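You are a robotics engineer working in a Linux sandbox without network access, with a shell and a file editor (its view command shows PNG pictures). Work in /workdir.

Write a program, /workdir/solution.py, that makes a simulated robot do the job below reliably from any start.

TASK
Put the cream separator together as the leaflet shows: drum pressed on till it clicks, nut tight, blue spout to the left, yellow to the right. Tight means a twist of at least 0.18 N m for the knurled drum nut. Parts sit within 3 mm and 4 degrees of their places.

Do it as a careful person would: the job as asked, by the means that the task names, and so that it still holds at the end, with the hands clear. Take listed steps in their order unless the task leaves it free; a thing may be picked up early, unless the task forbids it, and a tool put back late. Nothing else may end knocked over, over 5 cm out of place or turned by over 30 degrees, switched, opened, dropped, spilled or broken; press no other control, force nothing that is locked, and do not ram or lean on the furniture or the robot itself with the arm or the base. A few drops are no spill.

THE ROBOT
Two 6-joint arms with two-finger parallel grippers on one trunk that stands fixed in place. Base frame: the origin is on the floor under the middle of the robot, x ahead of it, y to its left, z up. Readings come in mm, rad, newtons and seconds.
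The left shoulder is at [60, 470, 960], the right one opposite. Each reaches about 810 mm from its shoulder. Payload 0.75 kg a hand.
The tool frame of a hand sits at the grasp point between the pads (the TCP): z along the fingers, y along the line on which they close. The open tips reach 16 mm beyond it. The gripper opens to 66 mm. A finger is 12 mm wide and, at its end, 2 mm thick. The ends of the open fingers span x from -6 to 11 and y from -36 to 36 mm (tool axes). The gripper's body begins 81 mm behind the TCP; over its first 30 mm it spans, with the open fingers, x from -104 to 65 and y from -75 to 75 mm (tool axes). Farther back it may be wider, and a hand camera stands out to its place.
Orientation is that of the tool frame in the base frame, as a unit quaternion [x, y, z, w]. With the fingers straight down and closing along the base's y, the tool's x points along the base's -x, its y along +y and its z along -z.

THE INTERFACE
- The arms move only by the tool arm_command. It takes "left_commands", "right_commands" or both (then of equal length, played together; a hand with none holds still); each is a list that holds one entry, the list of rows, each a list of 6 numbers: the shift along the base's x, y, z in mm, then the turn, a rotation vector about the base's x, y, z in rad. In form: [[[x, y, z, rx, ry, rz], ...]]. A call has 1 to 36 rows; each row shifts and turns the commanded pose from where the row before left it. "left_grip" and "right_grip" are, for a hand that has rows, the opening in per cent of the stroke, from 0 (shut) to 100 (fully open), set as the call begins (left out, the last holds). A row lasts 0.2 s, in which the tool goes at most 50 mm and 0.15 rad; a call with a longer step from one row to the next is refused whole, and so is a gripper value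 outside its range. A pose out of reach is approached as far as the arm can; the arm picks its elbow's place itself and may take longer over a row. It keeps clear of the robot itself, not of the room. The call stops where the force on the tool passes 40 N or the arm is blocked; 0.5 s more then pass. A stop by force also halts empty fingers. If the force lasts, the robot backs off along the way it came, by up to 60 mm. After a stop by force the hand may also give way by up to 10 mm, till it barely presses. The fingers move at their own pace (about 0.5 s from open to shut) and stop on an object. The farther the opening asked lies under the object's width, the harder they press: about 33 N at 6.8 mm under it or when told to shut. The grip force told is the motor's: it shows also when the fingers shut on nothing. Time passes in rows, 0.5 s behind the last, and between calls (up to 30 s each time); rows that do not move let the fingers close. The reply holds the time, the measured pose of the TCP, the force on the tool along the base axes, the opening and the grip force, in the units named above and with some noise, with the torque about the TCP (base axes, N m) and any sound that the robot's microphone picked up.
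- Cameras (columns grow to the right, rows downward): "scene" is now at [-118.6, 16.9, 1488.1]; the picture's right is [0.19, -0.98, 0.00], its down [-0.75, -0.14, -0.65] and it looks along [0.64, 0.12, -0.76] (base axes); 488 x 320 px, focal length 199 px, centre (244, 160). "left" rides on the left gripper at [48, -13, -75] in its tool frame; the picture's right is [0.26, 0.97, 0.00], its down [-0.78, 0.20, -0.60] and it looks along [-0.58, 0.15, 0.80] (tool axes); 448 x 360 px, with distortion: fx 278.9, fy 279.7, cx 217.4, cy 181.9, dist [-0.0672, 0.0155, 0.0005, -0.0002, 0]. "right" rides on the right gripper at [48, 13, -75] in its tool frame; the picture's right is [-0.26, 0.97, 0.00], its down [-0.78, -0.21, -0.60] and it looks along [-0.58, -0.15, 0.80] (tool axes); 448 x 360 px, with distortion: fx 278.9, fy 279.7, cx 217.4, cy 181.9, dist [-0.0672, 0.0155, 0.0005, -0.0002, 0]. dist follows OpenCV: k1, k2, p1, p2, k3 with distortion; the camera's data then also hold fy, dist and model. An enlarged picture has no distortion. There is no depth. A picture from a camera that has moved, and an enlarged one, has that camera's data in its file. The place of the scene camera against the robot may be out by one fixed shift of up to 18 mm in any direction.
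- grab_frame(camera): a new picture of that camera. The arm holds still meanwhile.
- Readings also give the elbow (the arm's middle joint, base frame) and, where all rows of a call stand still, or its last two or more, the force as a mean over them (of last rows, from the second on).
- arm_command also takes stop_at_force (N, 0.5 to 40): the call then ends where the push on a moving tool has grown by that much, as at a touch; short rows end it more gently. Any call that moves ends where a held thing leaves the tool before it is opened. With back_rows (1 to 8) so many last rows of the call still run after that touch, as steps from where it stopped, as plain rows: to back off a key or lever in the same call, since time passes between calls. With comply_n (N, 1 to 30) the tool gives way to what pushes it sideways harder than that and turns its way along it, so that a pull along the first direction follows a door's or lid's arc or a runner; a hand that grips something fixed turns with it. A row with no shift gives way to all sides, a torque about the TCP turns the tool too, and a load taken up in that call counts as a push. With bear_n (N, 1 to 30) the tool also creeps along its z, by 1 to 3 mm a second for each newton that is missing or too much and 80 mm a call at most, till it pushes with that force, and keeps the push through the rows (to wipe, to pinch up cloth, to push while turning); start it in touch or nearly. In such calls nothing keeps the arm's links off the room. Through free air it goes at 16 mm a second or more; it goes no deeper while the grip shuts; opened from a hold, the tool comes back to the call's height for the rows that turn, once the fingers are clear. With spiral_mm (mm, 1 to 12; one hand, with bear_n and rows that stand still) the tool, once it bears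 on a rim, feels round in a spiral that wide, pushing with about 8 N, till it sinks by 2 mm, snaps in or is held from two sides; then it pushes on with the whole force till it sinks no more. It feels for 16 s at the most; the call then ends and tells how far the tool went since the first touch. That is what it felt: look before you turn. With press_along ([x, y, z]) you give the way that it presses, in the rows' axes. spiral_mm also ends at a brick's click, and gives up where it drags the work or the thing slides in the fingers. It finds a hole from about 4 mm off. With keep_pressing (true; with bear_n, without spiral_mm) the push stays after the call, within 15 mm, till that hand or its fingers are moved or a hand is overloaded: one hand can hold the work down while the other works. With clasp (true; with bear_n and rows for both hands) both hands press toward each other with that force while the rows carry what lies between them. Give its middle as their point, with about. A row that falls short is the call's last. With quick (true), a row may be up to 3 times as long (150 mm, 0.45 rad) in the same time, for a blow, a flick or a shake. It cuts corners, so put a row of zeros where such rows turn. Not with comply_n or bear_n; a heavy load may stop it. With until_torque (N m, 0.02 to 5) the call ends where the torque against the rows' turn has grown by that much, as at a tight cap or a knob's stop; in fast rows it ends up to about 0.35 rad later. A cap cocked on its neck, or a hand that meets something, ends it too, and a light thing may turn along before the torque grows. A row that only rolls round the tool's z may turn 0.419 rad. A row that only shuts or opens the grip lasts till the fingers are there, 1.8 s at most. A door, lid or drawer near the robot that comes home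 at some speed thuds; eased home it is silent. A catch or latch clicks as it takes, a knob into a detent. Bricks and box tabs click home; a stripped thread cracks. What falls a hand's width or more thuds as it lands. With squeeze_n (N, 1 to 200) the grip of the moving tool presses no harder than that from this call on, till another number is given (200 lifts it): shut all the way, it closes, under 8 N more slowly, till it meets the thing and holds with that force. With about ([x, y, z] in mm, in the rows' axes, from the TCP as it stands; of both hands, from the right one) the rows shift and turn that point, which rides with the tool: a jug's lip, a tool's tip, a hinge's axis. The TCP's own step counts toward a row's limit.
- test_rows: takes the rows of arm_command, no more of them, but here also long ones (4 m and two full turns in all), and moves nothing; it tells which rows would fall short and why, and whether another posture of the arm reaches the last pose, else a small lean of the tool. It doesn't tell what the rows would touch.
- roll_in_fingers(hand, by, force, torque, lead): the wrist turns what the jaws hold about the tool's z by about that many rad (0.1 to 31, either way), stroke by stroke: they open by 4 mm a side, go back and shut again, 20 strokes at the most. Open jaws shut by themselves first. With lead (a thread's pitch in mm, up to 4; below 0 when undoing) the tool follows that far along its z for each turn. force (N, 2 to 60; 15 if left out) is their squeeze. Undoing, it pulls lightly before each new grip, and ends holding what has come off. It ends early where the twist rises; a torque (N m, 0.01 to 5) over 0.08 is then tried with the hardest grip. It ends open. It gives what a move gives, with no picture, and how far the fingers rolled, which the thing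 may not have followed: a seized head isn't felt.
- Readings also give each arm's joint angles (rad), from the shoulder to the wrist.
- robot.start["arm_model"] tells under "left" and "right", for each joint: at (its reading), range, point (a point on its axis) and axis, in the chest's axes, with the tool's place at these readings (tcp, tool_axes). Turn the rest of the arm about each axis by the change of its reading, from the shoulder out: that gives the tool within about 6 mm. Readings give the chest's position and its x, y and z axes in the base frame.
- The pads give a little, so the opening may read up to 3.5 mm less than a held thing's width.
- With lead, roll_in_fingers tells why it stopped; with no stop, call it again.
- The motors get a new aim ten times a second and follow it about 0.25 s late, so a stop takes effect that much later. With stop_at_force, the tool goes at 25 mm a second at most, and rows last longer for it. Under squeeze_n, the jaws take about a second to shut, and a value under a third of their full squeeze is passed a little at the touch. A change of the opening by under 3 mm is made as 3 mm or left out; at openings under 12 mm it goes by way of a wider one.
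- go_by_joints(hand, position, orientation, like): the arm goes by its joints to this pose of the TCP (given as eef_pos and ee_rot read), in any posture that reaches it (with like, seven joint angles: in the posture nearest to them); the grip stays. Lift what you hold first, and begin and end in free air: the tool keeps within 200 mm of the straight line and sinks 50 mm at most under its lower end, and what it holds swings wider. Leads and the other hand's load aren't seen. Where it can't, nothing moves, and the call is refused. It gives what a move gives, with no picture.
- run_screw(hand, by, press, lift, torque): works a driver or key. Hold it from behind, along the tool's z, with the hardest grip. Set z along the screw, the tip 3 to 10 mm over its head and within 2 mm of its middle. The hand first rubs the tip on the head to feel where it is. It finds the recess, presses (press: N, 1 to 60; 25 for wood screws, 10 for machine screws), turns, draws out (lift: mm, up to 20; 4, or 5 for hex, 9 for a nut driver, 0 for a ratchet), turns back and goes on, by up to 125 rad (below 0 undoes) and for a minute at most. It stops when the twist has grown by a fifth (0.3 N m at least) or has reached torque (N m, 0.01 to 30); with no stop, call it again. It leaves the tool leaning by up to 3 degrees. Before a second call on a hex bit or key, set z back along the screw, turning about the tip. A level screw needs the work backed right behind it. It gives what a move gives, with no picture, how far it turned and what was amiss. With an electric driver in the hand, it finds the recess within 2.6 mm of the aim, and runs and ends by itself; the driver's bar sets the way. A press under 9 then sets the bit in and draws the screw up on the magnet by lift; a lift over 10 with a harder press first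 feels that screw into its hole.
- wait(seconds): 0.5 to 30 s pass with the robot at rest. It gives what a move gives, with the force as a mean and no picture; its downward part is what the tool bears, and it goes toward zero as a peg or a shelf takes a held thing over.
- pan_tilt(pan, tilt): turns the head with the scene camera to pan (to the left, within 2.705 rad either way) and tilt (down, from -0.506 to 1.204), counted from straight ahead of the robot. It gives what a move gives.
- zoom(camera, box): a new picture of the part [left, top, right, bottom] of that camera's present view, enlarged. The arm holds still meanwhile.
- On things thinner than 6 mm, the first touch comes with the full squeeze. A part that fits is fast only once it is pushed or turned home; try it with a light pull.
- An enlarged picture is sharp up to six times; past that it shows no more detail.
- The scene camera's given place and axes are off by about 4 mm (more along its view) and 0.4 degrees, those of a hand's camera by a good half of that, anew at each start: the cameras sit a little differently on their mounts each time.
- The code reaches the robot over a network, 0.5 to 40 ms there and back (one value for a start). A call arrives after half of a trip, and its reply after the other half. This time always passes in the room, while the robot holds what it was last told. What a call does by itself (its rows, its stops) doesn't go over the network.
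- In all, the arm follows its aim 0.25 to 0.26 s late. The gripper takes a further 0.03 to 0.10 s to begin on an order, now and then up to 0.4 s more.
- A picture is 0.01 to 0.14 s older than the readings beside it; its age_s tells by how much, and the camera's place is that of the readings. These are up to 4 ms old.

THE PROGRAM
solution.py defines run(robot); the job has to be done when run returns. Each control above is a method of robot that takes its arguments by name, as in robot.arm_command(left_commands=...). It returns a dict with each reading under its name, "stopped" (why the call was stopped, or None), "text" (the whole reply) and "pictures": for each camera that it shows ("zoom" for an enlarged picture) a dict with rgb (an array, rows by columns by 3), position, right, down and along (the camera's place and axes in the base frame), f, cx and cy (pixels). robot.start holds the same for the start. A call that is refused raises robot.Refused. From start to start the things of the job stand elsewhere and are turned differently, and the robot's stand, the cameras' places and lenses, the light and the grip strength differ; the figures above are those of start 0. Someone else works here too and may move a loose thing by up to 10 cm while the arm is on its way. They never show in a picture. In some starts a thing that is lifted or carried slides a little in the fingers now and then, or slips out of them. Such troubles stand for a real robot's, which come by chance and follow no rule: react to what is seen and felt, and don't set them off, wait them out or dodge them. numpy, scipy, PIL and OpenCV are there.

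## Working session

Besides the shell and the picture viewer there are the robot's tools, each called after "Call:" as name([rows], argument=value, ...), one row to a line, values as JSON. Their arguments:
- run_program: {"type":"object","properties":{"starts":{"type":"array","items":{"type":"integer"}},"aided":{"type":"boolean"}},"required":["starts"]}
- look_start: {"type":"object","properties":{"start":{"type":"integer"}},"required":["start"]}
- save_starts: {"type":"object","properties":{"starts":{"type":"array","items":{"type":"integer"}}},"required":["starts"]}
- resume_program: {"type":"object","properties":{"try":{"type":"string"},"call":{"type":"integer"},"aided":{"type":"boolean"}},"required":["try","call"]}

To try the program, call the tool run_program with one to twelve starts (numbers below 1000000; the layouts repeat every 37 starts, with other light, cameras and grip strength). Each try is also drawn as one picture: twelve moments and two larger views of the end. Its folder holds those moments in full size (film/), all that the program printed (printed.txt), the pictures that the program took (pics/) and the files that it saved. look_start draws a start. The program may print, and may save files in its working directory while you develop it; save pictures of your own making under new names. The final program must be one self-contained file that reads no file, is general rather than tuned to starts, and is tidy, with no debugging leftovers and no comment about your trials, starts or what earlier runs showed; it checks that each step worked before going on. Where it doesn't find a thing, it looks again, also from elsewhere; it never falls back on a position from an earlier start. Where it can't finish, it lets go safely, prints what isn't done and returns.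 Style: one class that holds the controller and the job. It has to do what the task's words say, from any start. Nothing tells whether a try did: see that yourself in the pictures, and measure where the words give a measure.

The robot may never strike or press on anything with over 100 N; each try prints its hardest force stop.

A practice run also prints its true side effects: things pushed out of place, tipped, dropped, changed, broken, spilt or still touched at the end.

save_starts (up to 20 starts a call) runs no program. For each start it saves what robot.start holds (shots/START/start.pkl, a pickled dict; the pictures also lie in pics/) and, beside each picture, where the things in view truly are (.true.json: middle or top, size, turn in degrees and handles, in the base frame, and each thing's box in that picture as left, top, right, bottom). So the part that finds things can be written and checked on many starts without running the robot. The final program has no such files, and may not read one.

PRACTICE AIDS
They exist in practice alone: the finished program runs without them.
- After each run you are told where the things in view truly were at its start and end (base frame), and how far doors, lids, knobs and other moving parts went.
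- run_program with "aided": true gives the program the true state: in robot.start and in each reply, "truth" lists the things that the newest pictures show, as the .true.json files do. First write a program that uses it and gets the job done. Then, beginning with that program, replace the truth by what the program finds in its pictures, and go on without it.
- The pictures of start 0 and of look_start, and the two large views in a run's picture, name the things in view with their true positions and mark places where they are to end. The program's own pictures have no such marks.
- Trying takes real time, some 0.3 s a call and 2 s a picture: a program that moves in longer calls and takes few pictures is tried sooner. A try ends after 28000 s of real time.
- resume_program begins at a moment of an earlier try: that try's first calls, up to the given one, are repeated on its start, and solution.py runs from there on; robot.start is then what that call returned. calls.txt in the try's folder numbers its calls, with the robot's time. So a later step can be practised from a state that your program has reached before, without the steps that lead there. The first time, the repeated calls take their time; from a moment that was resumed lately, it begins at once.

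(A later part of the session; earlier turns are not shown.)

```bash
cd /workdir && cat runs/034_start39/log.txt | cut -c1-220; cat runs/034_start39/printed.txt
```

```text
PLAN stopper right w12 tilt 65->65 final True cost 16.4 3.1s
CHECKPOINT sto757 call 758
  759 drive r 3 miss [-0.6 0.9 -0.5|-0.4 0.2 -0.0] F [ 9  3 -3] w36.0 
 0760 match stopper q0.99/0.63 R:sto99/28,sto63/62 (113.1 -44.3 -0.6 tilt 0.2 0.5 yaw 124.7) err[-0.8  0.1 -0.5] tt0
  761 drive r 4 miss [-0.6 -0.8 0.4|0.2 -0.0 -0.1] F [-8 -4  3] w36.0 
 0762 match stopper q1.00/0.77 R:sto100/27,sto77/53 (113.2 -43.6 -0.5 tilt 0.2 0.4 yaw 124.9) err[-0.6  0.7 -0.4] tt0
  763 drive r 3 miss [-0.2 0.1 0.1|0.1 0.1 -0.1] F [-9 -3  1] w36.0 
 0764 match stopper q0.98/0.82 R:sto98/29,sto82/57 (113.1 -43.7 -0.4 tilt 0.2 0.4 yaw 124.9) err[-0.7  0.6 -0.3] tt0
  765 grip r 0 -> 10.9 f27.2
  766 drive r 2 miss [-0.2 -0.0 -3.4|-0.1 0.2 0.0] F [ 7  3 -3] w10.9 
 0767 match stopper q0.92 R:sto92/33,sto59/10 (124.7 -35.4 11.7 tilt 0.1 -1.0 yaw 77.3) err[-0.2  0.8  1.8] tt5
  769 drive r 33 miss [0.4 -1.7 4.5|-0.2 -0.8 -0.4] F [ 0 -1  1] w10.9 
  770 grip l 66 -> 66.0 f0.2
  771 drive l 3 miss [0.4 1.4 1.5|-0.3 -0.5 0.2] F [-5  3 -2] w66.0 
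  772 drive r 2 miss [-0.2 -0.6 -1.1|-0.1 -0.1 -0.1] F [2 1 1] w10.9 
 0775 match stopper q0.73/0.57 S:sto76/78,sto64/32 L:sto74/96,sto68/53 R:sto65/33,sto19/21 (-0.3 -7.3 229.3 tilt 0.4 6.0 yaw 89.5) err[-0.9  0.1  1.1] tt6
  776 drive r 2 miss [-0.2 -0.2 -1.9|-0.3 0.4 -0.3] F [9 4 1] w10.9 
 0779 match stopper q0.69/0.68 S:sto73/78,sto70/33 L:sto68/96,sto64/54 R:sto65/31,sto75/16 (-0.3 -0.3 229.8 tilt 0.2 0.4 yaw 89.5) err[-1.  -0.  -0.1] tt1
  780 drive r 3 miss [1.1 -1.1 11.8|1.0 -0.2 -0.3] F [ 0 -2 11] w10.9 {'push': 4, 'learn': False}
 0783 match stopper q0.73/0.65 S:cha39,sto75/78,sto64/33 L:sto68/72,sto66/59 R:sto78/33,sto63/11 (1.4 0.9 221.1 tilt -0.0 -1.0 yaw 89.7) err[-0.7  0.   1.2] tt1
  784 drive r 2 miss [1.4 -1.2 8.5|1.2 -0.0 -0.3] F [-3 -3 14] w10.9 {'push': 12, 'learn': False}
 0787 match stopper q0.77/0.67 S:cha41,sto79/75,sto62/33 L:sto73/60,sto67/61 R:sto81/33,sto80/16 (1.7 1.8 217.2 tilt 0.1 -1.2 yaw 90.0) err[-1.2 -0.3  0.3] tt1
  788 drive r 2 miss [2.6 -1.8 4.8|0.9 0.1 -0.2] F [ 2 -2 16] w10.9 {'push': 18, 'learn': False}
 0791 match stopper q0.77/0.67 S:cha38,sto76/70,sto59/33 L:sto77/52,sto68/62 R:sto78/32,sto81/16 (1.7 1.9 214.1 tilt 0.2 -1.2 yaw 89.8) err[-1.1 -0.2  0.2] tt1
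  792 drive r 2 miss [3.9 -2.7 -0.4|0.4 0.6 -0.3] F [ 2  0 19] w10.9 {'push': 24, 'learn': False}
 0795 match stopper q0.81/0.71 S:cha32,sto87/56,sto66/33 L:sto78/41,sto71/64 R:sto71/22,sto80/16 (1.1 2.1 208.8 tilt 0.7 -1.5 yaw 89.9) err[-1.3 -0.3  0.9] tt2
  796 drive r 2 miss [4.7 -3.6 -0.5|0.4 0.5 -0.5] F [ 5  0 24] w10.9 {'push': 30, 'learn': False}
 0799 match stopper q0.84/0.68 S:cha30,sto88/56,sto60/33 L:sto80/41,sto70/65 R:sto78/26,sto76/15 (1.4 2.1 208.8 tilt 0.5 -1.5 yaw 89.5) err[-1.1 -0.3  0.9] tt2
 799 PRESS True
  800 drive r 1 miss [0.8 0.8 -0.3|-0.0 0.3 -0.1] F [-8 -4 -2] w10.9 {'learn': False}
  801 drive r 1 miss [0.6 0.7 -0.1|-0.0 0.3 -0.1] F [ 4  2 -1] w10.9 
  802 drive r 1 miss [0.5 0.6 -0.1|-0.1 0.2 -0.0] F [6 3 0] w10.9 
  803 drive r 1 miss [0.2 0.4 -0.0|0.1 0.1 0.1] F [7 5 0] w10.9 
  804 grip r 36 -> 36.0 f0.1
  805 drive r 6 miss [1.5 0.3 0.5|0.2 -0.3 -0.0] F [8 3 1] w36.0 
 0808 match stopper q0.82/0.65 S:cha31,sto81/68,sto58/44 L:sto82/41,sto66/84 R:sto84/30,sto68/68 (1.0 1.7 209.0 tilt -0.2 -0.3 yaw 91.0) err[-1.2 -0.6  1.1] tt1
TRANSFER stopper True [0.96 0.45 0.36 0.  ]
TRUE stopper [  2.    2.  207.9] yaw -89.0 tilt 1 foot [208. 312.] motor [514.0, -26.0, 820.0] -90.0
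  809 drive l 3 miss [0.2 -0.6 4.0|-0.2 -0.8 0.3] F [-6  2 -1] w66.0 
 0811 match blue spout q0.74/0.80 S:blu71/111,blu62/55,cha34 L:blu77/91,blu92/84,yel39,cha25 (-1.3 0.3 112.2 tilt 0.7 0.1 yaw -180.0) err[-0.2 -0.4  0.1] tt0
 0813 match yellow spout q0.83/0.83 S:yel80/59,yel83/48,cha38 L:yel86/102,cha21 (-0.0 0.3 138.1 tilt 0.5 0.2 yaw -0.4) err[-1.1 -0.6  0.2] tt0
 0815 match chamber q0.68 S:cha66/74 L:cha69/160,bow40 (1.0 0.9 163.6 tilt 0.1 0.1) err[ 0.1 -0.1 -0.2] tt0
 0817 match bowl q0.76 S:bow75/362 L:bow80/36 (2.1 1.2 200.2 tilt 0.1 0.1) err[0.1 0.3 0.2] tt0
 0819 match stopper q0.81/0.64 S:sto81/68,sto64/44 L: (0.7 1.7 209.1 tilt 0.0 -0.5 yaw 91.0) err[-1.3 -0.7  1.2] tt1
  820 drive l 3 miss [-1.4 0.4 0.7|-0.1 -0.2 0.1] F [2 0 2] w66.0 
  821 drive r 3 miss [0.9 1.8 2.4|0.4 0.4 0.6] F [4 0 2] w36.0 
TRUE drum [  0.    0.  106.5] yaw -113.0 tilt 0 foot [106. 175.] motor [514.0, -26.0, 820.0] -90.0
TRUE cone [ -0.   1. 122.] yaw 43.0 tilt 0 foot [122. 156.] motor [514.0, -26.0, 820.0] -90.0
TRUE cover [  0.   0. 118.] yaw -123.0 tilt 0 foot [118. 162.] motor [514.0, -26.0, 820.0] -90.0
TRUE nut [ -0.  -0. 162.] yaw 74.0 tilt 0 foot [162. 174.] motor [514.0, -26.0, 820.0] -90.0
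TRUE blue spout [ -1.    0.7 112. ] yaw 180.0 tilt 0 foot [112. 144.] motor [514.0, -26.0, 820.0] -90.0
TRUE yellow spout [  1.   1. 138.] yaw 0.0 tilt 0 foot [138. 170.] motor [514.0, -26.0, 820.0] -90.0
TRUE chamber [  1.    1.  163.9] yaw 15.0 tilt 0 foot [164. 206.] motor [514.0, -26.0, 820.0] -90.0
TRUE float [  2.   -1.  179.5] yaw -88.0 tilt 0 foot [180. 203.] motor [514.0, -26.0, 820.0] -90.0
TRUE bowl [  2.   1. 200.] yaw -23.0 tilt 0 foot [200. 284.] motor [514.0, -26.0, 820.0] -90.0
TRUE stopper [  2.    2.  207.9] yaw -89.0 tilt 1 foot [208. 312.] motor [514.0, -26.0, 820.0] -90.0
END calls 827 real 154s sim 56s cpu 10s {'wait': (1, 3), 'zoom': (40, 15), 'grab_frame': (10, 5), 'arm_command': (25, 122)}
```

View /workdir/runs/034_start39/film.png

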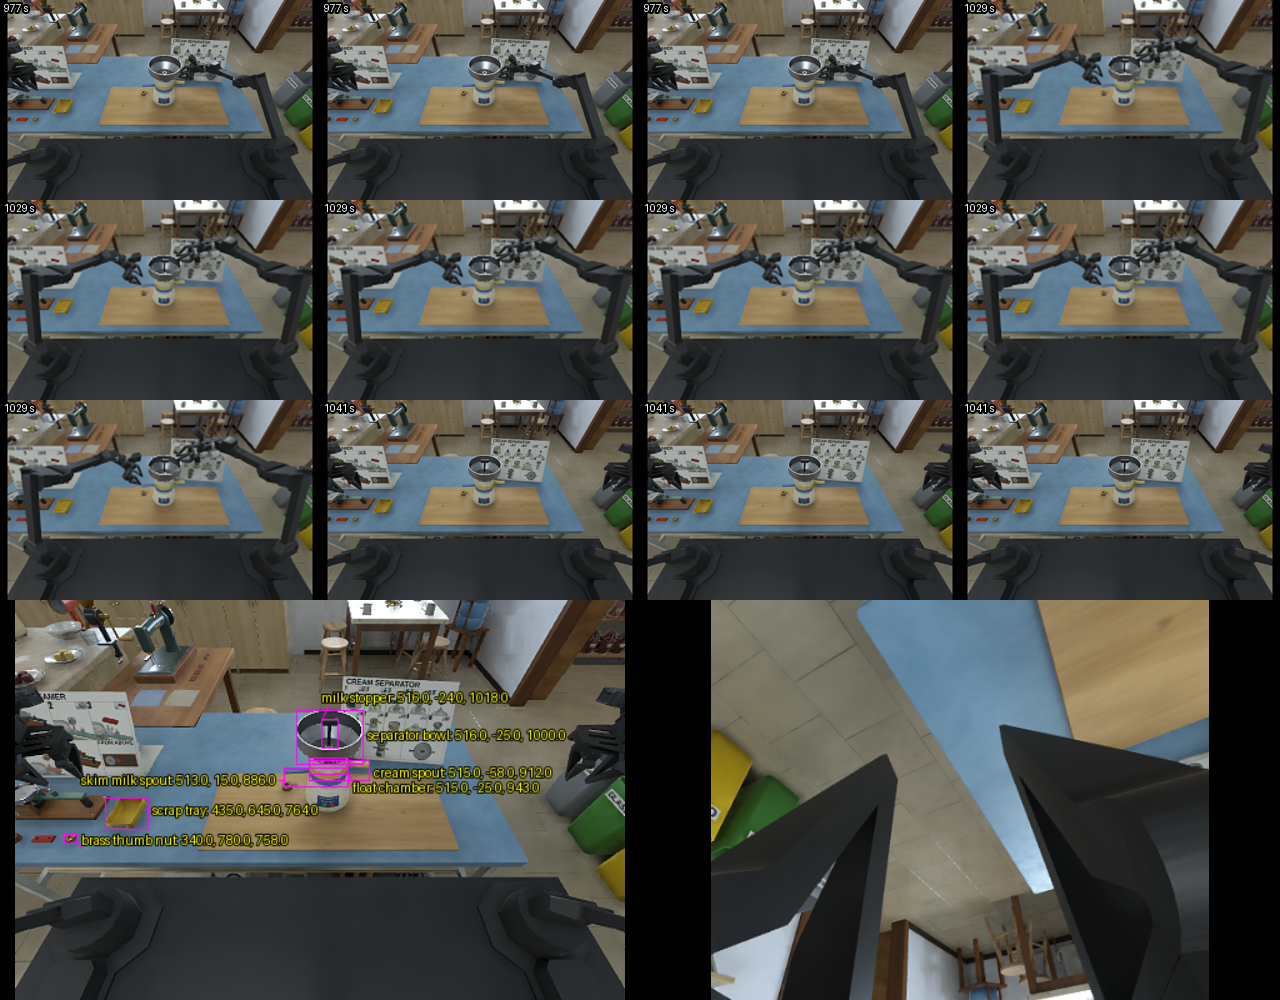

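```bash
cd /workdir && for r in 032_start39 032_start42 032_start57 032_start68; do echo $r; grep -E "^TRUE|^TRANSFER" runs/$r/log.txt | cut -c1-120; done
```

```text
032_start39
TRANSFER drum True [0.22 0.29 0.29 0.  ]
TRUE drum [  0.    0.  106.5] yaw -113.0 tilt 0 foot [106. 175.] motor [515.0, -25.0, 820.0] -90.0
TRANSFER cone True [0.41 0.58 0.47 0.  ]
TRUE cone [ -0.  -0. 122.] yaw 43.0 tilt 0 foot [122. 156.] motor [515.0, -25.0, 820.0] -90.0
TRANSFER cover True [0.25 0.39 0.42 0.  ]
TRUE cover [  0.   0. 118.] yaw -103.0 tilt 0 foot [118. 162.] motor [515.0, -25.0, 820.0] -90.0
TRANSFER nut True [0.27 0.23 0.47 0.  ]
TRUE nut [ -0.  -0. 173.] yaw 79.0 tilt 0 foot [173. 185.] motor [515.0, -25.0, 820.0] -90.0
TRUE nut [ -0.  -0. 162.] yaw 74.0 tilt 0 foot [162. 174.] motor [514.0, -26.0, 820.0] -90.0
TRANSFER blue spout True 
TRUE blue spout [ -17.9 -179.1   -0. ] yaw 120.0 tilt 0 foot [ 0. 32.] motor [514.0, -26.0, 820.0] -90.0
TRANSFER blue spout True [1.12 0.16 0.05 0.13]
TRUE blue spout [  0.    0.7 112. ] yaw 180.0 tilt 0 foot [112. 144.] motor [514.0, -26.0, 820.0] -90.0
TRANSFER yellow spout True [0.26 0.05 0.24 0.23]
TRUE yellow spout [ -0.   1. 138.] yaw 0.0 tilt 0 foot [138. 170.] motor [514.0, -26.0, 820.0] -90.0
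TRANSFER chamber True [0.52 0.07 0.14 0.  ]
TRUE chamber [  1.   -0.  163.9] yaw 16.0 tilt 0 foot [164. 206.] motor [514.0, -26.0, 820.0] -90.0
TRANSFER float True [1.96 0.66 0.33 0.  ]
TRUE float [  2.   -1.  179.5] yaw -88.0 tilt 0 foot [180. 203.] motor [514.0, -26.0, 820.0] -90.0
TRANSFER bowl True [0.75 0.55 0.06 0.  ]
TRUE bowl [  2.   0. 200.] yaw -23.0 tilt 0 foot [200. 284.] motor [514.0, -26.0, 820.0] -90.0
TRANSFER stopper False [120.89 214.48   0.38   0.  ]
TRUE stopper [114.  -44.   -0.1] yaw -54.0 tilt 0 foot [  0. 104.] motor [514.0, -26.0, 820.0] -90.0
TRANSFER stopper False 
TRUE stopper [133.  -57.  -35.1] yaw -83.0 tilt 98 foot [-1. 36.] motor [514.0, -25.0, 820.0] -90.0
032_start42
TRANSFER drum True [0.06 0.27 0.14 0.  ]
TRUE drum [ -0.   -0.  106.5] yaw 6.0 tilt 0 foot [106. 175.] motor [565.0, -125.0, 820.0] -90.0
TRANSFER cone False 
TRUE cone [-162.   47.    0.] yaw -90.0 tilt 0 foot [ 0. 34.] motor [565.0, -125.0, 820.0] -90.0
TRANSFER cone False 
TRUE cone [-161.   46.    0.] yaw -89.0 tilt 0 foot [ 0. 34.] motor [565.0, -125.0, 820.0] -90.0
TRANSFER cone True [0.23 0.42 0.27 0.  ]
TRUE cone [  0.   0. 122.] yaw -135.0 tilt 0 foot [122. 156.] motor [565.0, -125.0, 820.0] -90.0
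TRANSFER cover True [0.16 0.34 0.19 0.  ]
TRUE cover [  0.  -0. 118.] yaw 174.0 tilt 0 foot [118. 162.] motor [565.0, -125.0, 820.0] -90.0
TRANSFER nut True [0.21 0.11 0.55 0.  ]
TRUE nut [  0.   0. 173.] yaw -125.0 tilt 0 foot [173. 185.] motor [565.0, -125.0, 820.0] -90.0
TRUE nut [  0.   0. 162.] yaw -131.0 tilt 0 foot [162. 174.] motor [564.0, -125.0, 820.0] -90.0
TRANSFER blue spout False 
TRUE blue spout [  38.4 -199.8   -0. ] yaw -2.0 tilt 0 foot [ 0. 32.] motor [564.0, -125.0, 820.0] -90.0
TRANSFER blue spout False 
TRUE blue spout [  47.4 -203.1   -0. ] yaw 8.0 tilt 0 foot [ 0. 32.] motor [564.0, -125.0, 820.0] -90.0
TRANSFER blue spout False 
TRUE blue spout [  48.8 -203.    -0. ] yaw 6.0 tilt 0 foot [ 0. 32.] motor [564.0, -125.0, 820.0] -90.0
TRANSFER blue spout True [0.71 0.2  0.14 0.  ]
TRUE blue spout [  0.4   0.1 112. ] yaw 172.0 tilt 0 foot [112. 144.] motor [564.0, -125.0, 820.0] -90.0
TRANSFER yellow spout True [0.13 0.18 0.28 0.21]
TRUE yellow spout [ -0.  -0. 138.] yaw 0.0 tilt 0 foot [138. 170.] motor [564.0, -125.0, 820.0] -90.0
TRANSFER chamber True [0.89 0.19 0.28 0.  ]
TRUE chamber [  2.   -0.  163.9] yaw 129.0 tilt 0 foot [164. 206.] motor [564.0, -125.0, 820.0] -90.0
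TRANSFER float True 
TRUE float [-165.   180.    -0.5] yaw 108.0 tilt 0 foot [ 0. 23.] motor [564.0, -125.0, 820.0] -90.0
TRANSFER float True [1.58 0.02 0.29 0.  ]
TRUE float [ -0.   -1.  179.5] yaw 78.0 tilt 0 foot [180. 203.] motor [564.0, -125.0, 820.0] -90.0
TRANSFER bowl True 
TRUE bowl [-142.  151.    0.] yaw -101.0 tilt 0 foot [ 0. 84.] motor [564.0, -125.0, 820.0] -90.0
TRANSFER bowl True [0.88 0.25 0.04 0.  ]
TRUE bowl [  1.  -1. 200.] yaw -90.0 tilt 0 foot [200. 284.] motor [564.0, -125.0, 820.0] -90.0
032_start57
TRANSFER drum True [0.06 0.29 0.21 0.  ]
TRUE drum [ -0.    0.  106.5] yaw -19.0 tilt 0 foot [106. 175.] motor [615.0, -25.0, 820.0] -90.0
TRANSFER cone True [0.27 0.47 0.36 0.  ]
TRUE cone [ -0.  -0. 122.] yaw 86.0 tilt 0 foot [122. 156.] motor [615.0, -25.0, 820.0] -90.0
TRANSFER cover True [0.47 0.5  0.23 0.  ]
TRUE cover [  0.   0. 118.] yaw -170.0 tilt 0 foot [118. 162.] motor [615.0, -25.0, 820.0] -90.0
TRANSFER nut True [0.17 0.34 0.2  0.  ]
TRUE nut [ -0.  -0. 173.] yaw 64.0 tilt 0 foot [173. 185.] motor [615.0, -26.0, 820.0] -90.0
TRUE nut [ -0.  -0. 162.] yaw 55.0 tilt 0 foot [162. 174.] motor [612.0, -28.0, 820.0] -91.0
TRANSFER blue spout True 
TRUE blue spout [-164.3 -119.    -0. ] yaw 90.0 tilt 0 foot [ 0. 32.] motor [612.0, -28.0, 820.0] -91.0
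TRANSFER blue spout True [0.35 0.01 0.51 0.07]
TRUE blue spout [  0.3   0.8 112. ] yaw 179.0 tilt 0 foot [112. 144.] motor [612.0, -28.0, 820.0] -91.0
TRANSFER yellow spout True [0.45 0.12 0.21 0.15]
TRUE yellow spout [  0.6   1.  138. ] yaw -1.0 tilt 0 foot [138. 170.] motor [612.0, -28.0, 820.0] -91.0
TRANSFER chamber True 
TRUE chamber [-140.   123.    -0.1] yaw -87.0 tilt 0 foot [ 0. 42.] motor [612.0, -28.0, 820.0] -91.0
TRANSFER chamber True [0.51 0.21 0.09 0.  ]
TRUE chamber [  1.    0.  163.9] yaw -77.0 tilt 0 foot [164. 206.] motor [612.0, -28.0, 820.0] -91.0
TRANSFER float True [2.06 0.2  0.15 0.  ]
TRUE float [  2.    0.  179.5] yaw -163.0 tilt 0 foot [180. 203.] motor [612.0, -28.0, 820.0] -91.0
TRANSFER bowl True 
TRUE bowl [-167.  154.    0.] yaw -130.0 tilt 0 foot [ 0. 84.] motor [612.0, -28.0, 820.0] -91.0
TRANSFER bowl True [0.66 0.01 0.08 0.  ]
TRUE bowl [  1.   1. 200.] yaw -172.0 tilt 0 foot [200. 284.] motor [612.0, -28.0, 820.0] -91.0
TRANSFER stopper True 
TRUE stopper [-187.    35.    -0.1] yaw 60.0 tilt 0 foot [  0. 104.] motor [612.0, -28.0, 820.0] -91.0
TRANSFER stopper False 
TRUE stopper [-183.    37.    17.9] yaw 59.0 tilt 2 foot [ 17. 122.] motor [612.0, -28.0, 820.0] -91.0
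TRANSFER stopper False 
TRUE stopper [-187.    36.    17.9] yaw 59.0 tilt 3 foot [ 18. 123.] motor [612.0, -28.0, 820.0] -91.0
TRANSFER stopper False 
TRUE stopper [-188.    35.    18.9] yaw 59.0 tilt 4 foot [ 18. 124.] motor [612.0, -28.0, 820.0] -91.0
TRANSFER stopper False 
TRUE stopper [-189.    34.    17.9] yaw 55.0 tilt 7 foot [ 17. 124.] motor [612.0, -28.0, 820.0] -91.0
TRANSFER stopper False 
TRUE stopper [-190.    34.    18.9] yaw 52.0 tilt 11 foot [ 17. 125.] motor [612.0, -28.0, 820.0] -91.0
TRANSFER stopper False 
TRUE stopper [-192.    32.    18.9] yaw 49.0 tilt 13 foot [ 17. 125.] motor [612.0, -28.0, 820.0] -91.0
TRANSFER stopper False 
TRUE stopper [-195.    33.    16.9] yaw 47.0 tilt 17 foot [ 15. 124.] motor [613.0, -28.0, 820.0] -91.0
TRANSFER stopper False 
TRUE stopper [-220.    37.    16.9] yaw 42.0 tilt 9 foot [ 15. 123.] motor [613.0, -28.0, 820.0] -91.0
032_start68
TRANSFER drum True [0.29 0.58 0.12 0.  ]
TRUE drum [  0.   -0.  106.5] yaw 166.0 tilt 0 foot [106. 175.] motor [515.0, -25.0, 820.0] -90.0
TRANSFER cone True [0.42 0.59 0.34 0.  ]
TRUE cone [  0.  -0. 122.] yaw 124.0 tilt 0 foot [122. 156.] motor [515.0, -25.0, 820.0] -90.0
TRANSFER cover True [0.76 0.41 0.28 0.  ]
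TRUE cover [  0.  -1. 118.] yaw 155.0 tilt 0 foot [118. 162.] motor [515.0, -25.0, 820.0] -90.0
```

```bash
cd /workdir && cat src/b_shapes.py src/f_fit.py
```

```text
# ---------------------------------------------------------------- shapes

def thinned(points, step):
    """About one point for each cube of the given size, in shuffled order."""
    kept = np.unique(np.round(points / step).astype(int), axis=0, return_index=True)[1]
    return points[np.random.default_rng(0).permutation(kept)]


def lathe(profile, place=np.eye(4)):
    """A body of revolution from (radius, height, whether the crease there shows as an edge)."""
    profile = np.array(profile, float)
    corners, rings = profile[:, :2], []
    for a, b in zip(corners, corners[1:]):
        for r, z in np.linspace(a, b, int(norm(b - a) / 1.5) + 2):
            angles = np.linspace(0, 2 * PI, int(r * 4.2) + 2)
            rings.append(np.c_[r * np.cos(angles), r * np.sin(angles), np.full(len(angles), z)])
    middle = (corners[:, 1].min() + corners[:, 1].max()) / 2
    return Record(profile=corners, creases=np.flatnonzero(profile[:, 2]), planes=None, place=place,
                  skin=moved(place, np.vstack(rings)), centre=middle * UP,
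                  size=norm(corners - (0, middle), axis=1).max())


def block(*sections, step=1.5, rounding=0.0):
    """The convex body around rectangles, each (z, x from, x to, y from, y to)."""
    corners = np.array([(x, y, s[0]) for s in sections for x in s[1:3] for y in s[3:5]], float)
    hull, skin = ConvexHull(corners), []
    for triangle in corners[hull.simplices]:
        n = int(norm(triangle - triangle[[1, 2, 0]], axis=1).max() / step) + 1
        i, j = np.triu_indices(n + 1)
        skin.append(np.c_[i, j - i, n - j] / n @ triangle)
    centre = corners.mean(0)
    return Record(corners=corners, planes=np.unique(hull.equations.round(5), axis=0), place=np.eye(4),
                  skin=np.vstack([thinned(np.vstack(skin), step), corners]), centre=centre,
                  size=norm(corners - centre, axis=1).max(), rounding=rounding)


def box(x, y, z, step=1.5, rounding=0.0):
    return block((z[0], *x, *y), (z[1], *x, *y), step=step, rounding=rounding)


def tube(length):
    return lathe([(0, 0, 0), (9.3, 0, 0), (9.3, length, 1), (0, length, 0)],
                 frame((0, -60.5, 18), (PI / 2 + 6.7 / length, 0, 0)))


def tray(hole, length):
    """A spout: a ring-shaped tray with a tube."""
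    return [lathe([(hole, 6.5, 0), (54.5, 0, 0), (54.5, 6.3, 0), (60, 6.3, 1), (60, 32.1, 1), (57.1, 32.1, 1),
                   (57.1, 9.5, 0), (hole + 3.3, 9.5, 0), (hole + 3.3, 22.2, 1), (hole, 22.2, 1), (hole, 6.5, 1)]),
            tube(length)]


TABLE, BOARD_THICKNESS = 750.0, 8.0
BOARD_HALF = np.array([165.0, 400.0])
SHAPES = {
    "board": [box((-165, 165), (-400, 400), (-0.1, 0), 10)],
    "leaflet": [box((0, 2), (-211, 211), (0, 300), 3)],
    "holder": [lathe([(6.6, 0, 0), (18.5, 0, 1), (18.5, 20, 1), (6.6, 20, 1), (6.6, 0, 0)])],
    "motor": [lathe([(0, 0, 0), (72.6, 0, 0), (76.2, 8, 1), (76, 20.7, 0), (68.7, 70.8, 0), (65, 95, 0),
                     (60, 100.2, 1), (60, 118.1, 1), (57.3, 118.1, 1), (57.3, 100.2, 0), (11.6, 100.2, 0),
                     (11.6, 106.5, 1), (5, 106.5, 0), (5, 123, 0), (3.8, 124.5, 1), (0, 124.5, 0)])],
    "drum": [lathe([(0, 0, 0), (28.8, 0, 1), (28.8, 12, 1), (25, 12, 0), (11.2, 34, 1), (7, 34, 0),
                    (7, 56, 1), (5.1, 56, 0), (5.1, 69, 1), (0, 69, 0)])],
    "cone": [lathe([(24, 0, 0), (25.9, 0, 1), (13.8, 20, 0), (10.7, 20, 0), (10.7, 34, 1), (7.5, 34, 1),
                    (7.5, 18, 0), (24, 0, 0)])],
    "cover": [lathe([(27, 0, 0), (29.1, 0, 1), (29.1, 7.6, 1), (17.6, 28.2, 1), (17.6, 43, 0), (16.6, 44.1, 1),
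                     (7.5, 44.1, 1), (7.5, 28, 0), (27, 0, 0)])],
    "nut": [lathe([(6.3, 0, 0), (14.4, 0, 1), (14.4, 10.9, 0), (13.7, 12, 1), (6.3, 12, 1), (6.3, 0, 0)])],
    "blue spout": tray(31.7, 79.5),
    "yellow spout": tray(21.8, 64.8),
    "chamber": [lathe([(0, 0, 0), (54.5, 0, 0), (54.5, 6.5, 0), (60.1, 6.5, 1), (60.1, 42.3, 1), (57.2, 42.3, 1),
                       (57.2, 12, 0), (26.3, 12, 0), (26.3, 24, 1), (23.5, 24, 1), (23.5, 16, 0), (0, 16, 0)])],
    "float": [lathe([(0, 0, 0), (19.6, 0, 0), (21.6, 2, 1), (21.6, 16, 1), (19.6, 18.1, 1), (3.9, 18.1, 0),
                     (3.9, 22, 0), (3, 23.1, 1), (0, 23.1, 0)])],
    "bowl": [lathe([(0, 0, 0), (54.7, 0, 1), (54.7, 6.5, 0), (57.1, 6.5, 0), (91.8, 42.1, 1), (91.8, 84, 1),
                    (88.1, 84, 1), (88.1, 42.8, 1), (57, 10.2, 1), (11.8, 10.2, 0), (11.8, 26.3, 1), (7.8, 26.3, 1),
                    (7.8, 8, 0), (0, 8, 0)])],
    "stopper": [lathe([(0, 0, 0), (5.7, 0, 1), (5.7, 18.5, 0), (10, 18.5, 1), (10, 22.3, 1), (4.7, 22.3, 0),
                       (4.7, 87, 0), (0, 87, 0)]), box((-22, 22), (-5.8, 5.8), (87, 104.2), rounding=2.5)],
}

SKINS = {name: np.vstack([body.skin for body in bodies]) for name, bodies in SHAPES.items()}
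SPARSE = {name: thinned(skin, 5) for name, skin in SKINS.items()}
DENSE = {name: thinned(skin, 2.5) for name, skin in SKINS.items()}
ROUND = [name for name, bodies in SHAPES.items() if len(bodies) == 1 and bodies[0].planes is None]

# The hand in tool axes. A finger's pad lies at y = 0.
FINGER = block((16, -1, 8, 0, 2), (0, -6, 11, 0, 8), (-20, -15, 16, 0, 17), (-50, -35, 26, 0, 27),
               (-78, -30, 32, 0, 29), step=4)
FINGER_UNDERSIDE = np.array([10.0, 0, 5])
PAD = block((16, -1, 8, 0, 0.1), (0, -6, 11, 0, 0.1), (-5, -8, 12, 0, 0.1), step=1).skin
PALM = [block((-100, -20, 15, -76, 76), (-76, -20, 15, -76, 76), step=6),
        box((-38, 33), (-35, 35), (-100, -76), 6), box((-40, 18), (-28, 28), (-140, -100), 6),
        box((-112, -40), (-25, 25), (-140, -93), 6), box((-35, 35), (-35, 35), (-215, -140), 8)]
CAMERA_CASE = {"left": box((33, 65), (-24, -3), (-93, -73), 5), "right": box((33, 65), (3, 24), (-93, -73), 5)}
CAMERA_MOUNT = {"left": ((48, -13, -75), (-0.58, 0.15, 0.8)), "right": ((48, 13, -75), (-0.58, -0.15, 0.8))}
ARM_LINK = box((-40, 320), (-40, 40), (-40, 40), 12)


def touches(hand, tool, opening, points):
    """Whether a hand comes too close to any of the points."""
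    local = moved(inv(tool), points)
    beside = np.c_[local[:, 0], abs(local[:, 1]) - opening / 2, local[:, 2]]
    tests = [(FINGER, beside, 2.0)] + [(body, local, 5.0) for body in PALM + [CAMERA_CASE[hand]]]
    return any((body.planes[:, :3] @ spots.T + body.planes[:, 3:]).max(0).min() < margin
               for body, spots, margin in tests)


def outline(body, eye, step):
    """Points on a body's creases and silhouette seen from eye, with tangents and surface normals."""
    if body.planes is not None:
        parts = [np.zeros((0, 9))]
        for a, b in itertools.combinations(body.corners, 2):
            outward = np.sign((a + b) / 2 - body.centre) * (a == b)
            if np.count_nonzero(outward) == 2 and np.count_nonzero(outward * (eye - a) > 0) == 1:
                n = int(np.clip(norm(b - a) / step, 1, 120))
                across = unit(np.cross(b - a, eye - a))
                inset = body.rounding * (outward - across * np.sign(across @ outward))
                points = a - inset + np.outer((np.arange(n) + 0.5) / n, b - a)
                normal = unit(outward) + inset / 0.4
                parts.append(np.c_[points, np.tile(np.r_[unit(b - a), normal], (n, 1))])
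        return np.split(np.vstack(parts), 3, axis=1)
    corners = body.profile
    along = unit(np.diff(corners, axis=0))
    outward = along[:, ::-1] * (1, -1)
    at_corner = unit(np.r_[outward[:1], outward] + np.r_[outward, outward[-1:]])
    bearing, rows = np.arctan2(eye[1], eye[0]), [np.zeros((0, 8))]
    for i in body.creases:
        n = int(np.clip(2 * PI * corners[i, 0] / step, 8, 100))
        rows.append(np.c_[bearing + (np.arange(n) + 0.5) * 2 * PI / n,
                          np.tile([*corners[i], 0, 0, *at_corner[i], 1], (n, 1))])
    for a, b, direction, normal in zip(corners, corners[1:], along, outward):
        if b[1] - a[1] > 2:
            grazing = (a[0] + direction[0] / direction[1] * (eye[2] - a[1])) / (norm(eye[:2]) + 1e-6)
            if abs(grazing) < 0.98:
                n = int(np.clip(norm(b - a) / step, 1, 25))
                places = a + np.outer((np.arange(n) + 0.5) / n, b - a)
                rows += [np.c_[np.full(n, bearing + side * np.arccos(grazing)), places,
                               np.tile([*direction, *normal, 0], (n, 1))] for side in (1, -1)]
    rows = np.vstack(rows)
    c, s = np.cos(rows[:, 0]), np.sin(rows[:, 0])
    points, tangents, normals = (np.c_[rows[:, k] * c, rows[:, k] * s, rows[:, k + 1]] for k in (1, 3, 5))
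    return points, tangents + rows[:, 7:] * np.c_[-s, c, 0 * c], normals


def hides(body, points, eye, margin):
    """Which points a body hides from the eye; all in the body's axes."""
    rays = eye - points
    share = np.clip(((body.centre - points) * rays).sum(1) / (rays ** 2).sum(1), 0, 1)
    near = norm(points + share[:, None] * rays - body.centre, axis=1) < body.size + margin
    if not near.any():
        return near
    p, d = points[near], rays[near]
    if body.planes is not None:
        rate = d @ body.planes[:, :3].T + 1e-9
        t = (margin - p @ body.planes[:, :3].T - body.planes[:, 3]) / rate
        near[near] = np.where(rate < 0, t, 0).max(1).clip(0) < np.where(rate > 0, t, 1).min(1).clip(None, 1)
        return near
    (r0, z0), (dr, dz) = body.profile[:-1].T, np.diff(body.profile, axis=0).T
    dz = np.where(abs(dz) < 1e-3, 1e-3, dz)
    radius, growth = r0 + dr / dz * (p[:, 2:] - z0), dr / dz * d[:, 2:]
    a = (d[:, :2] ** 2).sum(1)[:, None] - growth ** 2 + 1e-12
    b = (p[:, :2] * d[:, :2]).sum(1)[:, None] - radius * growth
    square = b * b - a * ((p[:, :2] ** 2).sum(1)[:, None] - radius ** 2)
    t = (np.multiply.outer((1, -1), np.sqrt(abs(square))) - b) / a
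    part = (p[:, 2:] + t * d[:, 2:] - z0) / dz
    near[near] = ((square > 0) & (t > 0) & (t < 1) & (part >= 0) & (part <= 1)).any((0, 2))
    return near


    # ------------------------------------------------------------ fitting shapes to pictures

    def sensitivity(self, pose_of, keys, state):
        """How a pose shifts and turns in the room with each entry of the state."""
        rates, back = np.zeros((6, len(state))), inv(pose_of(state))
        for key in keys:
            for i in range(self.slot[key].start, self.slot[key].stop):
                change = pose_of(state + 1e-6 * (np.arange(len(state)) == i)) @ back - np.eye(4)
                rates[:, i] = change[(0, 1, 2, 2, 0, 1), (3, 3, 3, 1, 2, 0)] / 1e-6
        return rates

    def views(self, pics, names, state):
        """One record for each body in each picture: its visible outline and what moves it there."""
        def arm(hand):
            return [(hand, kind) for kind in ARM_ERRORS] if hand in SIDE else []

        found, part_rates = [], {}
        for pic in pics:
            camera, obstacles = self.camera(pic, state), self.obstacles(pic, state)
            camera_rates = self.sensitivity(lambda s: self.camera(pic, s), arm(pic.camera) or ["scene"], state)
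            for name, body in ((name, body) for name in names for body in SHAPES[name]):
                pose = self.pose(name, state)
                points, tangents = visible_outline(pic, camera, [body], pose, obstacles)
                if len(points) < 8:
                    continue
                if name not in part_rates:
                    keys = [name] + arm(self.held.get(name)) + ["motor"] * (name in self.seated)
                    part_rates[name] = self.sensitivity(lambda s: self.pose(name, s), keys, state)
                scale = pic.focal[0] / np.median(norm(moved(pose, points) - camera[:3, 3], axis=1))
                found.append(Record(pic=pic, name=name, body=body, points=points, tangents=tangents, scale=scale,
                                    rates=part_rates[name] - camera_rates, quality=0.0))
        return found

    def traced(self, view, state):
        """A view's pixels and normals, and the pixels' rates with the part's shift and turn."""
        pose = self.pose(view.name, state)
        points = moved(pose, view.points)
        pixels, normals, rates = trace(view.pic, self.camera(view.pic, state), points,
                                       view.tangents @ pose[:3, :3].T)
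        return pixels, normals, np.concatenate([rates, np.cross(points[:, None], rates)], -1)

    def search(self, views, state):
        """Samples the state within its uncertainty for the one whose outlines lie best on edges."""
        values, vectors = np.linalg.eigh(self.cov)
        root = vectors * np.sqrt(values.clip(0))
        every, parts = 1 + sum(len(view.points) for view in views) // 300, []
        for view in views:
            pixels, normals, rates = (array[::every] for array in self.traced(view, state))
            parts.append((view.pic, pixels, normals, rates @ (view.rates @ root)))
        across = np.vstack([(normals[..., None] * rates).sum(1) for _, _, normals, rates in parts])
        _, sway, ways = np.linalg.svd(across / np.sqrt(len(across)), full_matrices=False)
        if sway[0] < 1.5:
            return state
        ways, sway = ways[sway > 0.4][:10], sway[sway > 0.4][:10]
        blur = 2 ** int(np.clip(np.log2(sway[0] / 2.5), 1, 3))
        trials = self.random.normal(size=(int(np.clip(300 * np.prod(np.maximum(sway / blur, 1)), 600, 12000)),
                                          len(sway))) * 1.2
        while True:
            trials = trials.astype(np.float32)
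            score = sum(agreement(pic, (rates @ ways.T).astype(np.float32) @ trials.T
                                  + pixels[..., None].astype(np.float32), normals, max(blur, 1.2))
                        for pic, pixels, normals, rates in parts) / len(across) - 0.004 * (trials ** 2).sum(1)
            best = trials[np.argsort(-score)[:25]]
            if blur < 1:
                return state + root @ ways.T @ best[0]
            spread = np.minimum(0.6 * blur / sway, 0.6)
            trials = np.vstack([best] + [best + spread * self.random.normal(size=best.shape) for _ in range(30)])
            blur /= 1.7

    def refine(self, views, state):
        """Pulls the outlines on to the nearest edges; gives the new state and what was learnt."""
        size = len(state)
        for reach in (3.5, 2.5, 2.0):
            rows = []
            for view in views:
                pixels, normals, rates = self.traced(view, state)
                coarse = max(1.0, 0.4 * view.scale)
                gaps, clear = nearest_edges(view.pic, pixels, normals, reach * coarse)
                rows.append((view, (normals[..., None] * rates).sum(1), gaps, clear, coarse))
            start = state
            for _ in range(3):
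                information, pull = np.zeros((size, size)), np.zeros(size)
                for view, rates, gaps, clear, coarse in rows:
                    rest = (gaps - rates @ (view.rates @ (state - start))) / coarse
                    view.quality = np.mean((clear > 0) * np.exp(-rest ** 2))
                    weights = (clear / (1 + (rest / (0.3 * reach)) ** 2) ** 2 * min(1, 30 / len(gaps))
                               / (0.3 ** 2 + (0.2 * view.scale) ** 2))
                    own = rates.T @ (rates * weights[:, None])
                    information += view.rates.T @ own @ view.rates
                    pull += view.rates.T @ (rates.T @ (weights * gaps) + own @ (view.rates @ (start - self.state)))
                state = self.state + np.linalg.solve(np.eye(size) + self.cov @ information, self.cov @ pull)
        return state, information

    def fit(self, pics, names):
        """Updates the belief from the parts that match their pictures; gives all the views."""
        views = self.views(pics, names, self.state)
        if not views:
            return views
        state = self.search(views, self.state)
        if state is not self.state:
            views = self.views(pics, names, state)
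        state, information = self.refine(views, state)
        good = [view for view in views if view.quality > MATCHED]
        if good:
            if len(good) < len(views):
                state, information = self.refine(good, state)
            cov = np.linalg.solve(np.eye(len(state)) + self.cov @ information, self.cov)
            self.state, self.cov = state, (cov + cov.T) / 2
        return views
```

```bash
cd /workdir && for r in 032_start39 032_start42 032_start57; do echo == $r; grep -n -B9 -E "^TRANSFER (chamber|bowl|float) True \[" runs/$r/log.txt | cut -c1-200 | sed 's/ S:.*(\(.*tilt\)/ (\1/'; done
```

```text
== 032_start39
590-  640 drive r 2 miss [-0.2 1.1 -0.1|0.1 0.0 0.0] F [3 4 8] w2.4 {'push': 4, 'learn': False}
591- 0643 match chamber q0.70 (-0.4 1.7 163.9 tilt -0.1 -0.3) err[-0.4 -0.4 -0.9] tt1
592-  644 drive r 1 miss [0.6 0.7 1.6|0.1 -0.1 -0.1] F [-1 -2 -3] w2.4 {'learn': False}
593-  645 drive r 1 miss [0.2 0.7 1.6|0.1 0.1 -0.2] F [ 0  2 -3] w2.4 
594-  646 drive r 1 miss [-0.2 1.0 0.6|0.1 -0.2 0.3] F [5 6 0] w2.4 
595-  647 drive r 1 miss [0.6 -0.2 0.3|-0.1 -0.1 0.1] F [ 0  0 -2] w2.4 
596-  648 grip r 26 -> 26.2 f0.1
597-  649 drive r 6 miss [0.5 0.8 1.4|0.3 -0.0 -0.0] F [5 6 1] w26.2 
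598- 0652 match chamber q0.63 (-0.0 -0.2 163.9 tilt -0.0 0.1) err[-1.  -0.1  0.1] tt0
599:TRANSFER chamber True [0.52 0.07 0.14 0.  ]
--
623- 0684 match float q0.87 (-0.2 0.8 181.3 tilt 0.5 -0.5) err[-1.1 -0.3  0.9] tt1
624-  685 drive l 1 miss [0.1 0.5 -3.0|0.3 0.3 0.1] F [ 7 -8  0] w41.1 {'learn': False}
625-  686 drive l 1 miss [-0.3 0.5 -2.8|0.2 0.3 0.0] F [ 7 -7  0] w41.1 
626-  687 drive l 1 miss [1.3 -0.2 2.0|0.1 -0.0 0.1] F [ 0  2 -4] w41.1 
627-  688 drive l 1 miss [0.5 0.5 -1.4|0.2 0.0 -0.0] F [ 8 -8  0] w41.1 
628-  689 drive l 1 miss [0.5 0.2 -0.9|0.0 -0.0 0.1] F [ 8 -9  0] w41.1 
629-  690 grip l 57 -> 57.1 f0.1
630-  691 drive l 6 miss [0.4 -0.8 -1.7|0.1 0.2 -0.0] F [ 6 -8  1] w57.1 
631- 0694 match float q0.90 (0.9 -1.7 180.7 tilt 0.1 -0.3) err[-1.  -0.7  1.2] tt0
632:TRANSFER float True [1.96 0.66 0.33 0.  ]
--
654-  722 drive l 2 miss [-0.7 -0.5 -0.2|0.2 0.2 0.1] F [ 4 -4  8] w3.1 {'push': 4, 'learn': False}
655- 0725 match bowl q0.37 (-1.6 -0.4 200.5 tilt 0.2 0.2) err[-2.5  0.7 -0.5] tt1
656- 0725b match bowl q0.73 (-0.3 -1.7 201.4 tilt 0.3 1.0) err[-1.1 -0.   0.4] tt1
657-  726 drive l 1 miss [-0.5 1.0 0.7|-0.2 0.2 0.1] F [-6  6 -5] w3.1 {'learn': False}
658-  727 drive l 1 miss [-0.6 0.7 3.1|-0.2 0.1 0.1] F [-7  8 -5] w3.1 
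659-  728 drive l 1 miss [0.0 0.3 1.1|-0.1 -0.1 0.1] F [ 2 -1  2] w3.1 
660-  729 grip l 30 -> 30.3 f0.1
661-  730 drive l 6 miss [-0.5 -0.7 4.7|-0.8 -0.2 0.1] F [ 7 -6  1] w30.3 
662- 0733 match bowl q0.75 (0.6 0.2 200.5 tilt 0.0 0.1) err[-1.4  0.3  0.5] tt0
663:TRANSFER bowl True [0.75 0.55 0.06 0.  ]
== 032_start42
642-  687 drive r 1 miss [-0.1 -0.2 -0.3|0.0 0.0 0.0] F [-7 -5 -3] w1.4 
643- 0690 match chamber q0.64 (0.1 -0.3 175.3 tilt 0.1 0.0) err[-0.9 -0.3  0.4] tt0
644-  691 drive r 2 miss [1.3 -0.9 -0.9|-0.2 0.0 -0.1] F [2 0 8] w1.4 {'push': 4, 'learn': False}
645- 0694 match chamber q0.64 (1.1 -0.7 163.7 tilt -0.2 0.4) err[-0.   0.4 -0.1] tt0
646-  695 drive r 1 miss [1.1 -0.6 -0.3|-0.1 -0.0 0.1] F [6 6 1] w1.4 {'learn': False}
647-  696 drive r 1 miss [0.5 0.4 -0.2|-0.1 -0.0 0.1] F [6 5 0] w1.4 
648-  697 grip r 26 -> 26.2 f0.0
649-  698 drive r 6 miss [-1.0 -2.3 -2.8|-0.4 0.2 0.1] F [ 1  2 -2] w26.2 
650- 0701 match chamber q0.69 (0.9 0.3 163.8 tilt -0.1 0.3) err[-1.2  0.4 -0. ] tt0
651:TRANSFER chamber True [0.89 0.19 0.28 0.  ]
--
703-  769 drive r 1 miss [-0.5 0.6 -2.6|0.1 0.1 0.1] F [9 7 0] w41.3 
704-  770 drive r 1 miss [0.5 -0.4 2.0|-0.0 -0.2 -0.1] F [-5 -4 -2] w41.3 
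705-  771 drive r 1 miss [-1.0 -0.4 -3.9|-0.3 0.4 -0.1] F [-7 -5 -1] w41.3 
706-  772 drive r 1 miss [0.5 -0.9 -1.7|0.1 0.2 0.1] F [ 1  0 -2] w41.3 
707-  773 drive r 1 miss [1.1 -0.6 2.7|0.4 -0.3 -0.1] F [ 3  1 -1] w41.3 
708-  774 drive r 1 miss [-0.3 -1.0 0.5|-0.2 -0.0 0.0] F [-8 -6 -2] w41.3 
709-  775 grip r 57 -> 57.4 f0.0
710-  776 drive r 6 miss [0.4 0.8 -0.5|-0.1 0.1 -0.1] F [4 2 0] w57.4 
711- 0779 match float q0.88 (-0.2 -1.4 180.0 tilt -0.1 0.3) err[-0.2 -0.3  0.6] tt0
712:TRANSFER float True [1.58 0.02 0.29 0.  ]
--
769- 0851b match bowl q0.68 (2.0 -0.8 200.8 tilt -0.8 0.3) err[-0.5  0.4 -0.2] tt1
770-  852 drive r 1 miss [-0.7 -1.5 -0.0|-0.1 -0.1 0.1] F [-6 -5 -5] w2.4 {'learn': False}
771-  853 drive r 1 miss [-0.9 -1.3 0.1|-0.1 0.0 0.1] F [-2 -2 -2] w2.4 
772-  854 drive r 1 miss [-0.4 -0.9 0.1|0.0 -0.0 0.0] F [-7 -7 -6] w2.4 
773-  855 drive r 1 miss [-0.6 -0.7 0.2|0.0 -0.0 0.0] F [-7 -6 -4] w2.4 
774-  856 drive r 1 miss [-0.5 -0.6 0.2|-0.1 -0.0 0.0] F [-7 -7 -4] w2.4 
775-  857 grip r 30 -> 30.4 f0.1
776-  858 drive r 6 miss [0.7 -0.3 1.0|0.2 -0.4 0.0] F [ 0  0 -2] w30.4 
777- 0861 match bowl q0.72 (0.3 -0.8 199.7 tilt 0.0 -0.0) err[-0.7  0.1 -0.3] tt0
778:TRANSFER bowl True [0.88 0.25 0.04 0.  ]
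== 032_start57
931-  943 drive r 1 miss [-0.2 -0.1 -2.6|-0.3 0.5 0.2] F [ 5  4 -1] w2.2 
932-  944 drive r 1 miss [-0.2 0.2 -1.4|0.1 0.4 -0.0] F [11  8  1] w2.2 
933- 0947 match chamber q0.71 (-0.4 0.8 174.4 tilt 0.4 -0.1) err[-0.2 -0.3 -0.5] tt1
934-  948 drive r 2 miss [0.6 0.7 -0.2|0.0 -0.2 -0.1] F [6 4 8] w2.2 {'push': 4, 'learn': False}
935- 0951 match chamber q0.69 (0.8 1.2 164.2 tilt -0.3 0.3) err[-0.3  0.3 -0.7] tt1
936-  952 drive r 1 miss [0.6 0.3 -0.2|-0.1 -0.1 0.1] F [10  9  1] w2.2 {'learn': False}
937-  953 grip r 26 -> 26.2 f0.0
938-  954 drive r 6 miss [1.3 0.7 3.0|0.4 -0.7 -0.0] F [8 7 1] w26.2 
939- 0957 match chamber q0.62 (0.4 0.3 163.8 tilt -0.1 -0.1) err[-0.6  0.3 -0.1] tt0
940:TRANSFER chamber True [0.51 0.21 0.09 0.  ]
--
968-  994 drive l 1 miss [0.6 0.8 -3.9|0.3 0.2 0.2] F [ 1  0 -2] w41.0 {'learn': False}
969-  995 drive l 1 miss [1.8 0.9 1.8|0.3 -0.5 0.4] F [ 2  0 -1] w41.0 
970-  996 drive l 1 miss [0.3 1.0 -4.0|0.3 0.2 0.2] F [-1 -1 -2] w41.0 
971-  997 drive l 1 miss [1.1 -0.4 2.9|-0.2 -0.4 0.1] F [ 7 -7 -1] w41.0 
972-  998 drive l 1 miss [0.6 1.1 -3.7|0.6 -0.1 -0.0] F [ 8 -7 -1] w41.0 
973-  999 drive l 1 miss [0.7 0.7 0.4|0.2 -0.1 0.1] F [ 0  0 -2] w41.0 
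974-  1000 grip l 57 -> 57.1 f0.1
975-  1001 drive l 6 miss [1.1 -0.3 -3.2|0.3 -0.1 0.4] F [ 8 -8  0] w57.1 
976- 1004 match float q0.90 (2.3 -0.3 180.2 tilt 0.1 -0.1) err[ 0.3 -0.3  0.7] tt0
977:TRANSFER float True [2.06 0.2  0.15 0.  ]
--
1028-  1067 drive r 1 miss [0.0 0.3 -2.8|-0.1 0.1 0.0] F [ 0  1 -3] w2.2 
1029-  1068 drive r 1 miss [-0.1 0.3 2.3|0.1 -0.2 0.0] F [6 6 0] w2.2 
1030- 1071 match bowl q0.75 (0.5 0.6 213.5 tilt -0.1 -0.1) err[-0.6  0.5  0.5] tt0
1031-  1072 drive r 2 miss [0.1 0.5 -0.3|0.2 0.1 0.0] F [6 5 8] w2.2 {'push': 4, 'learn': False}
1032- 1075 match bowl q0.65 (1.5 1.5 200.7 tilt -0.4 -0.5) err[ 0.2  0.1 -0.3] tt1
1033-  1076 drive r 1 miss [0.3 0.1 0.2|0.2 -0.3 -0.2] F [-6 -6 -3] w2.2 {'learn': False}
1034-  1077 grip r 30 -> 30.0 f0.0
1035-  1078 drive r 6 miss [1.0 -0.3 6.7|0.4 -0.5 0.1] F [9 8 2] w30.0 
1036- 1081 match bowl q0.71 (0.7 0.8 200.0 tilt -0.1 -0.0) err[-0.4 -0.3 -0. ] tt0
1037:TRANSFER bowl True [0.66 0.01 0.08 0.  ]
```

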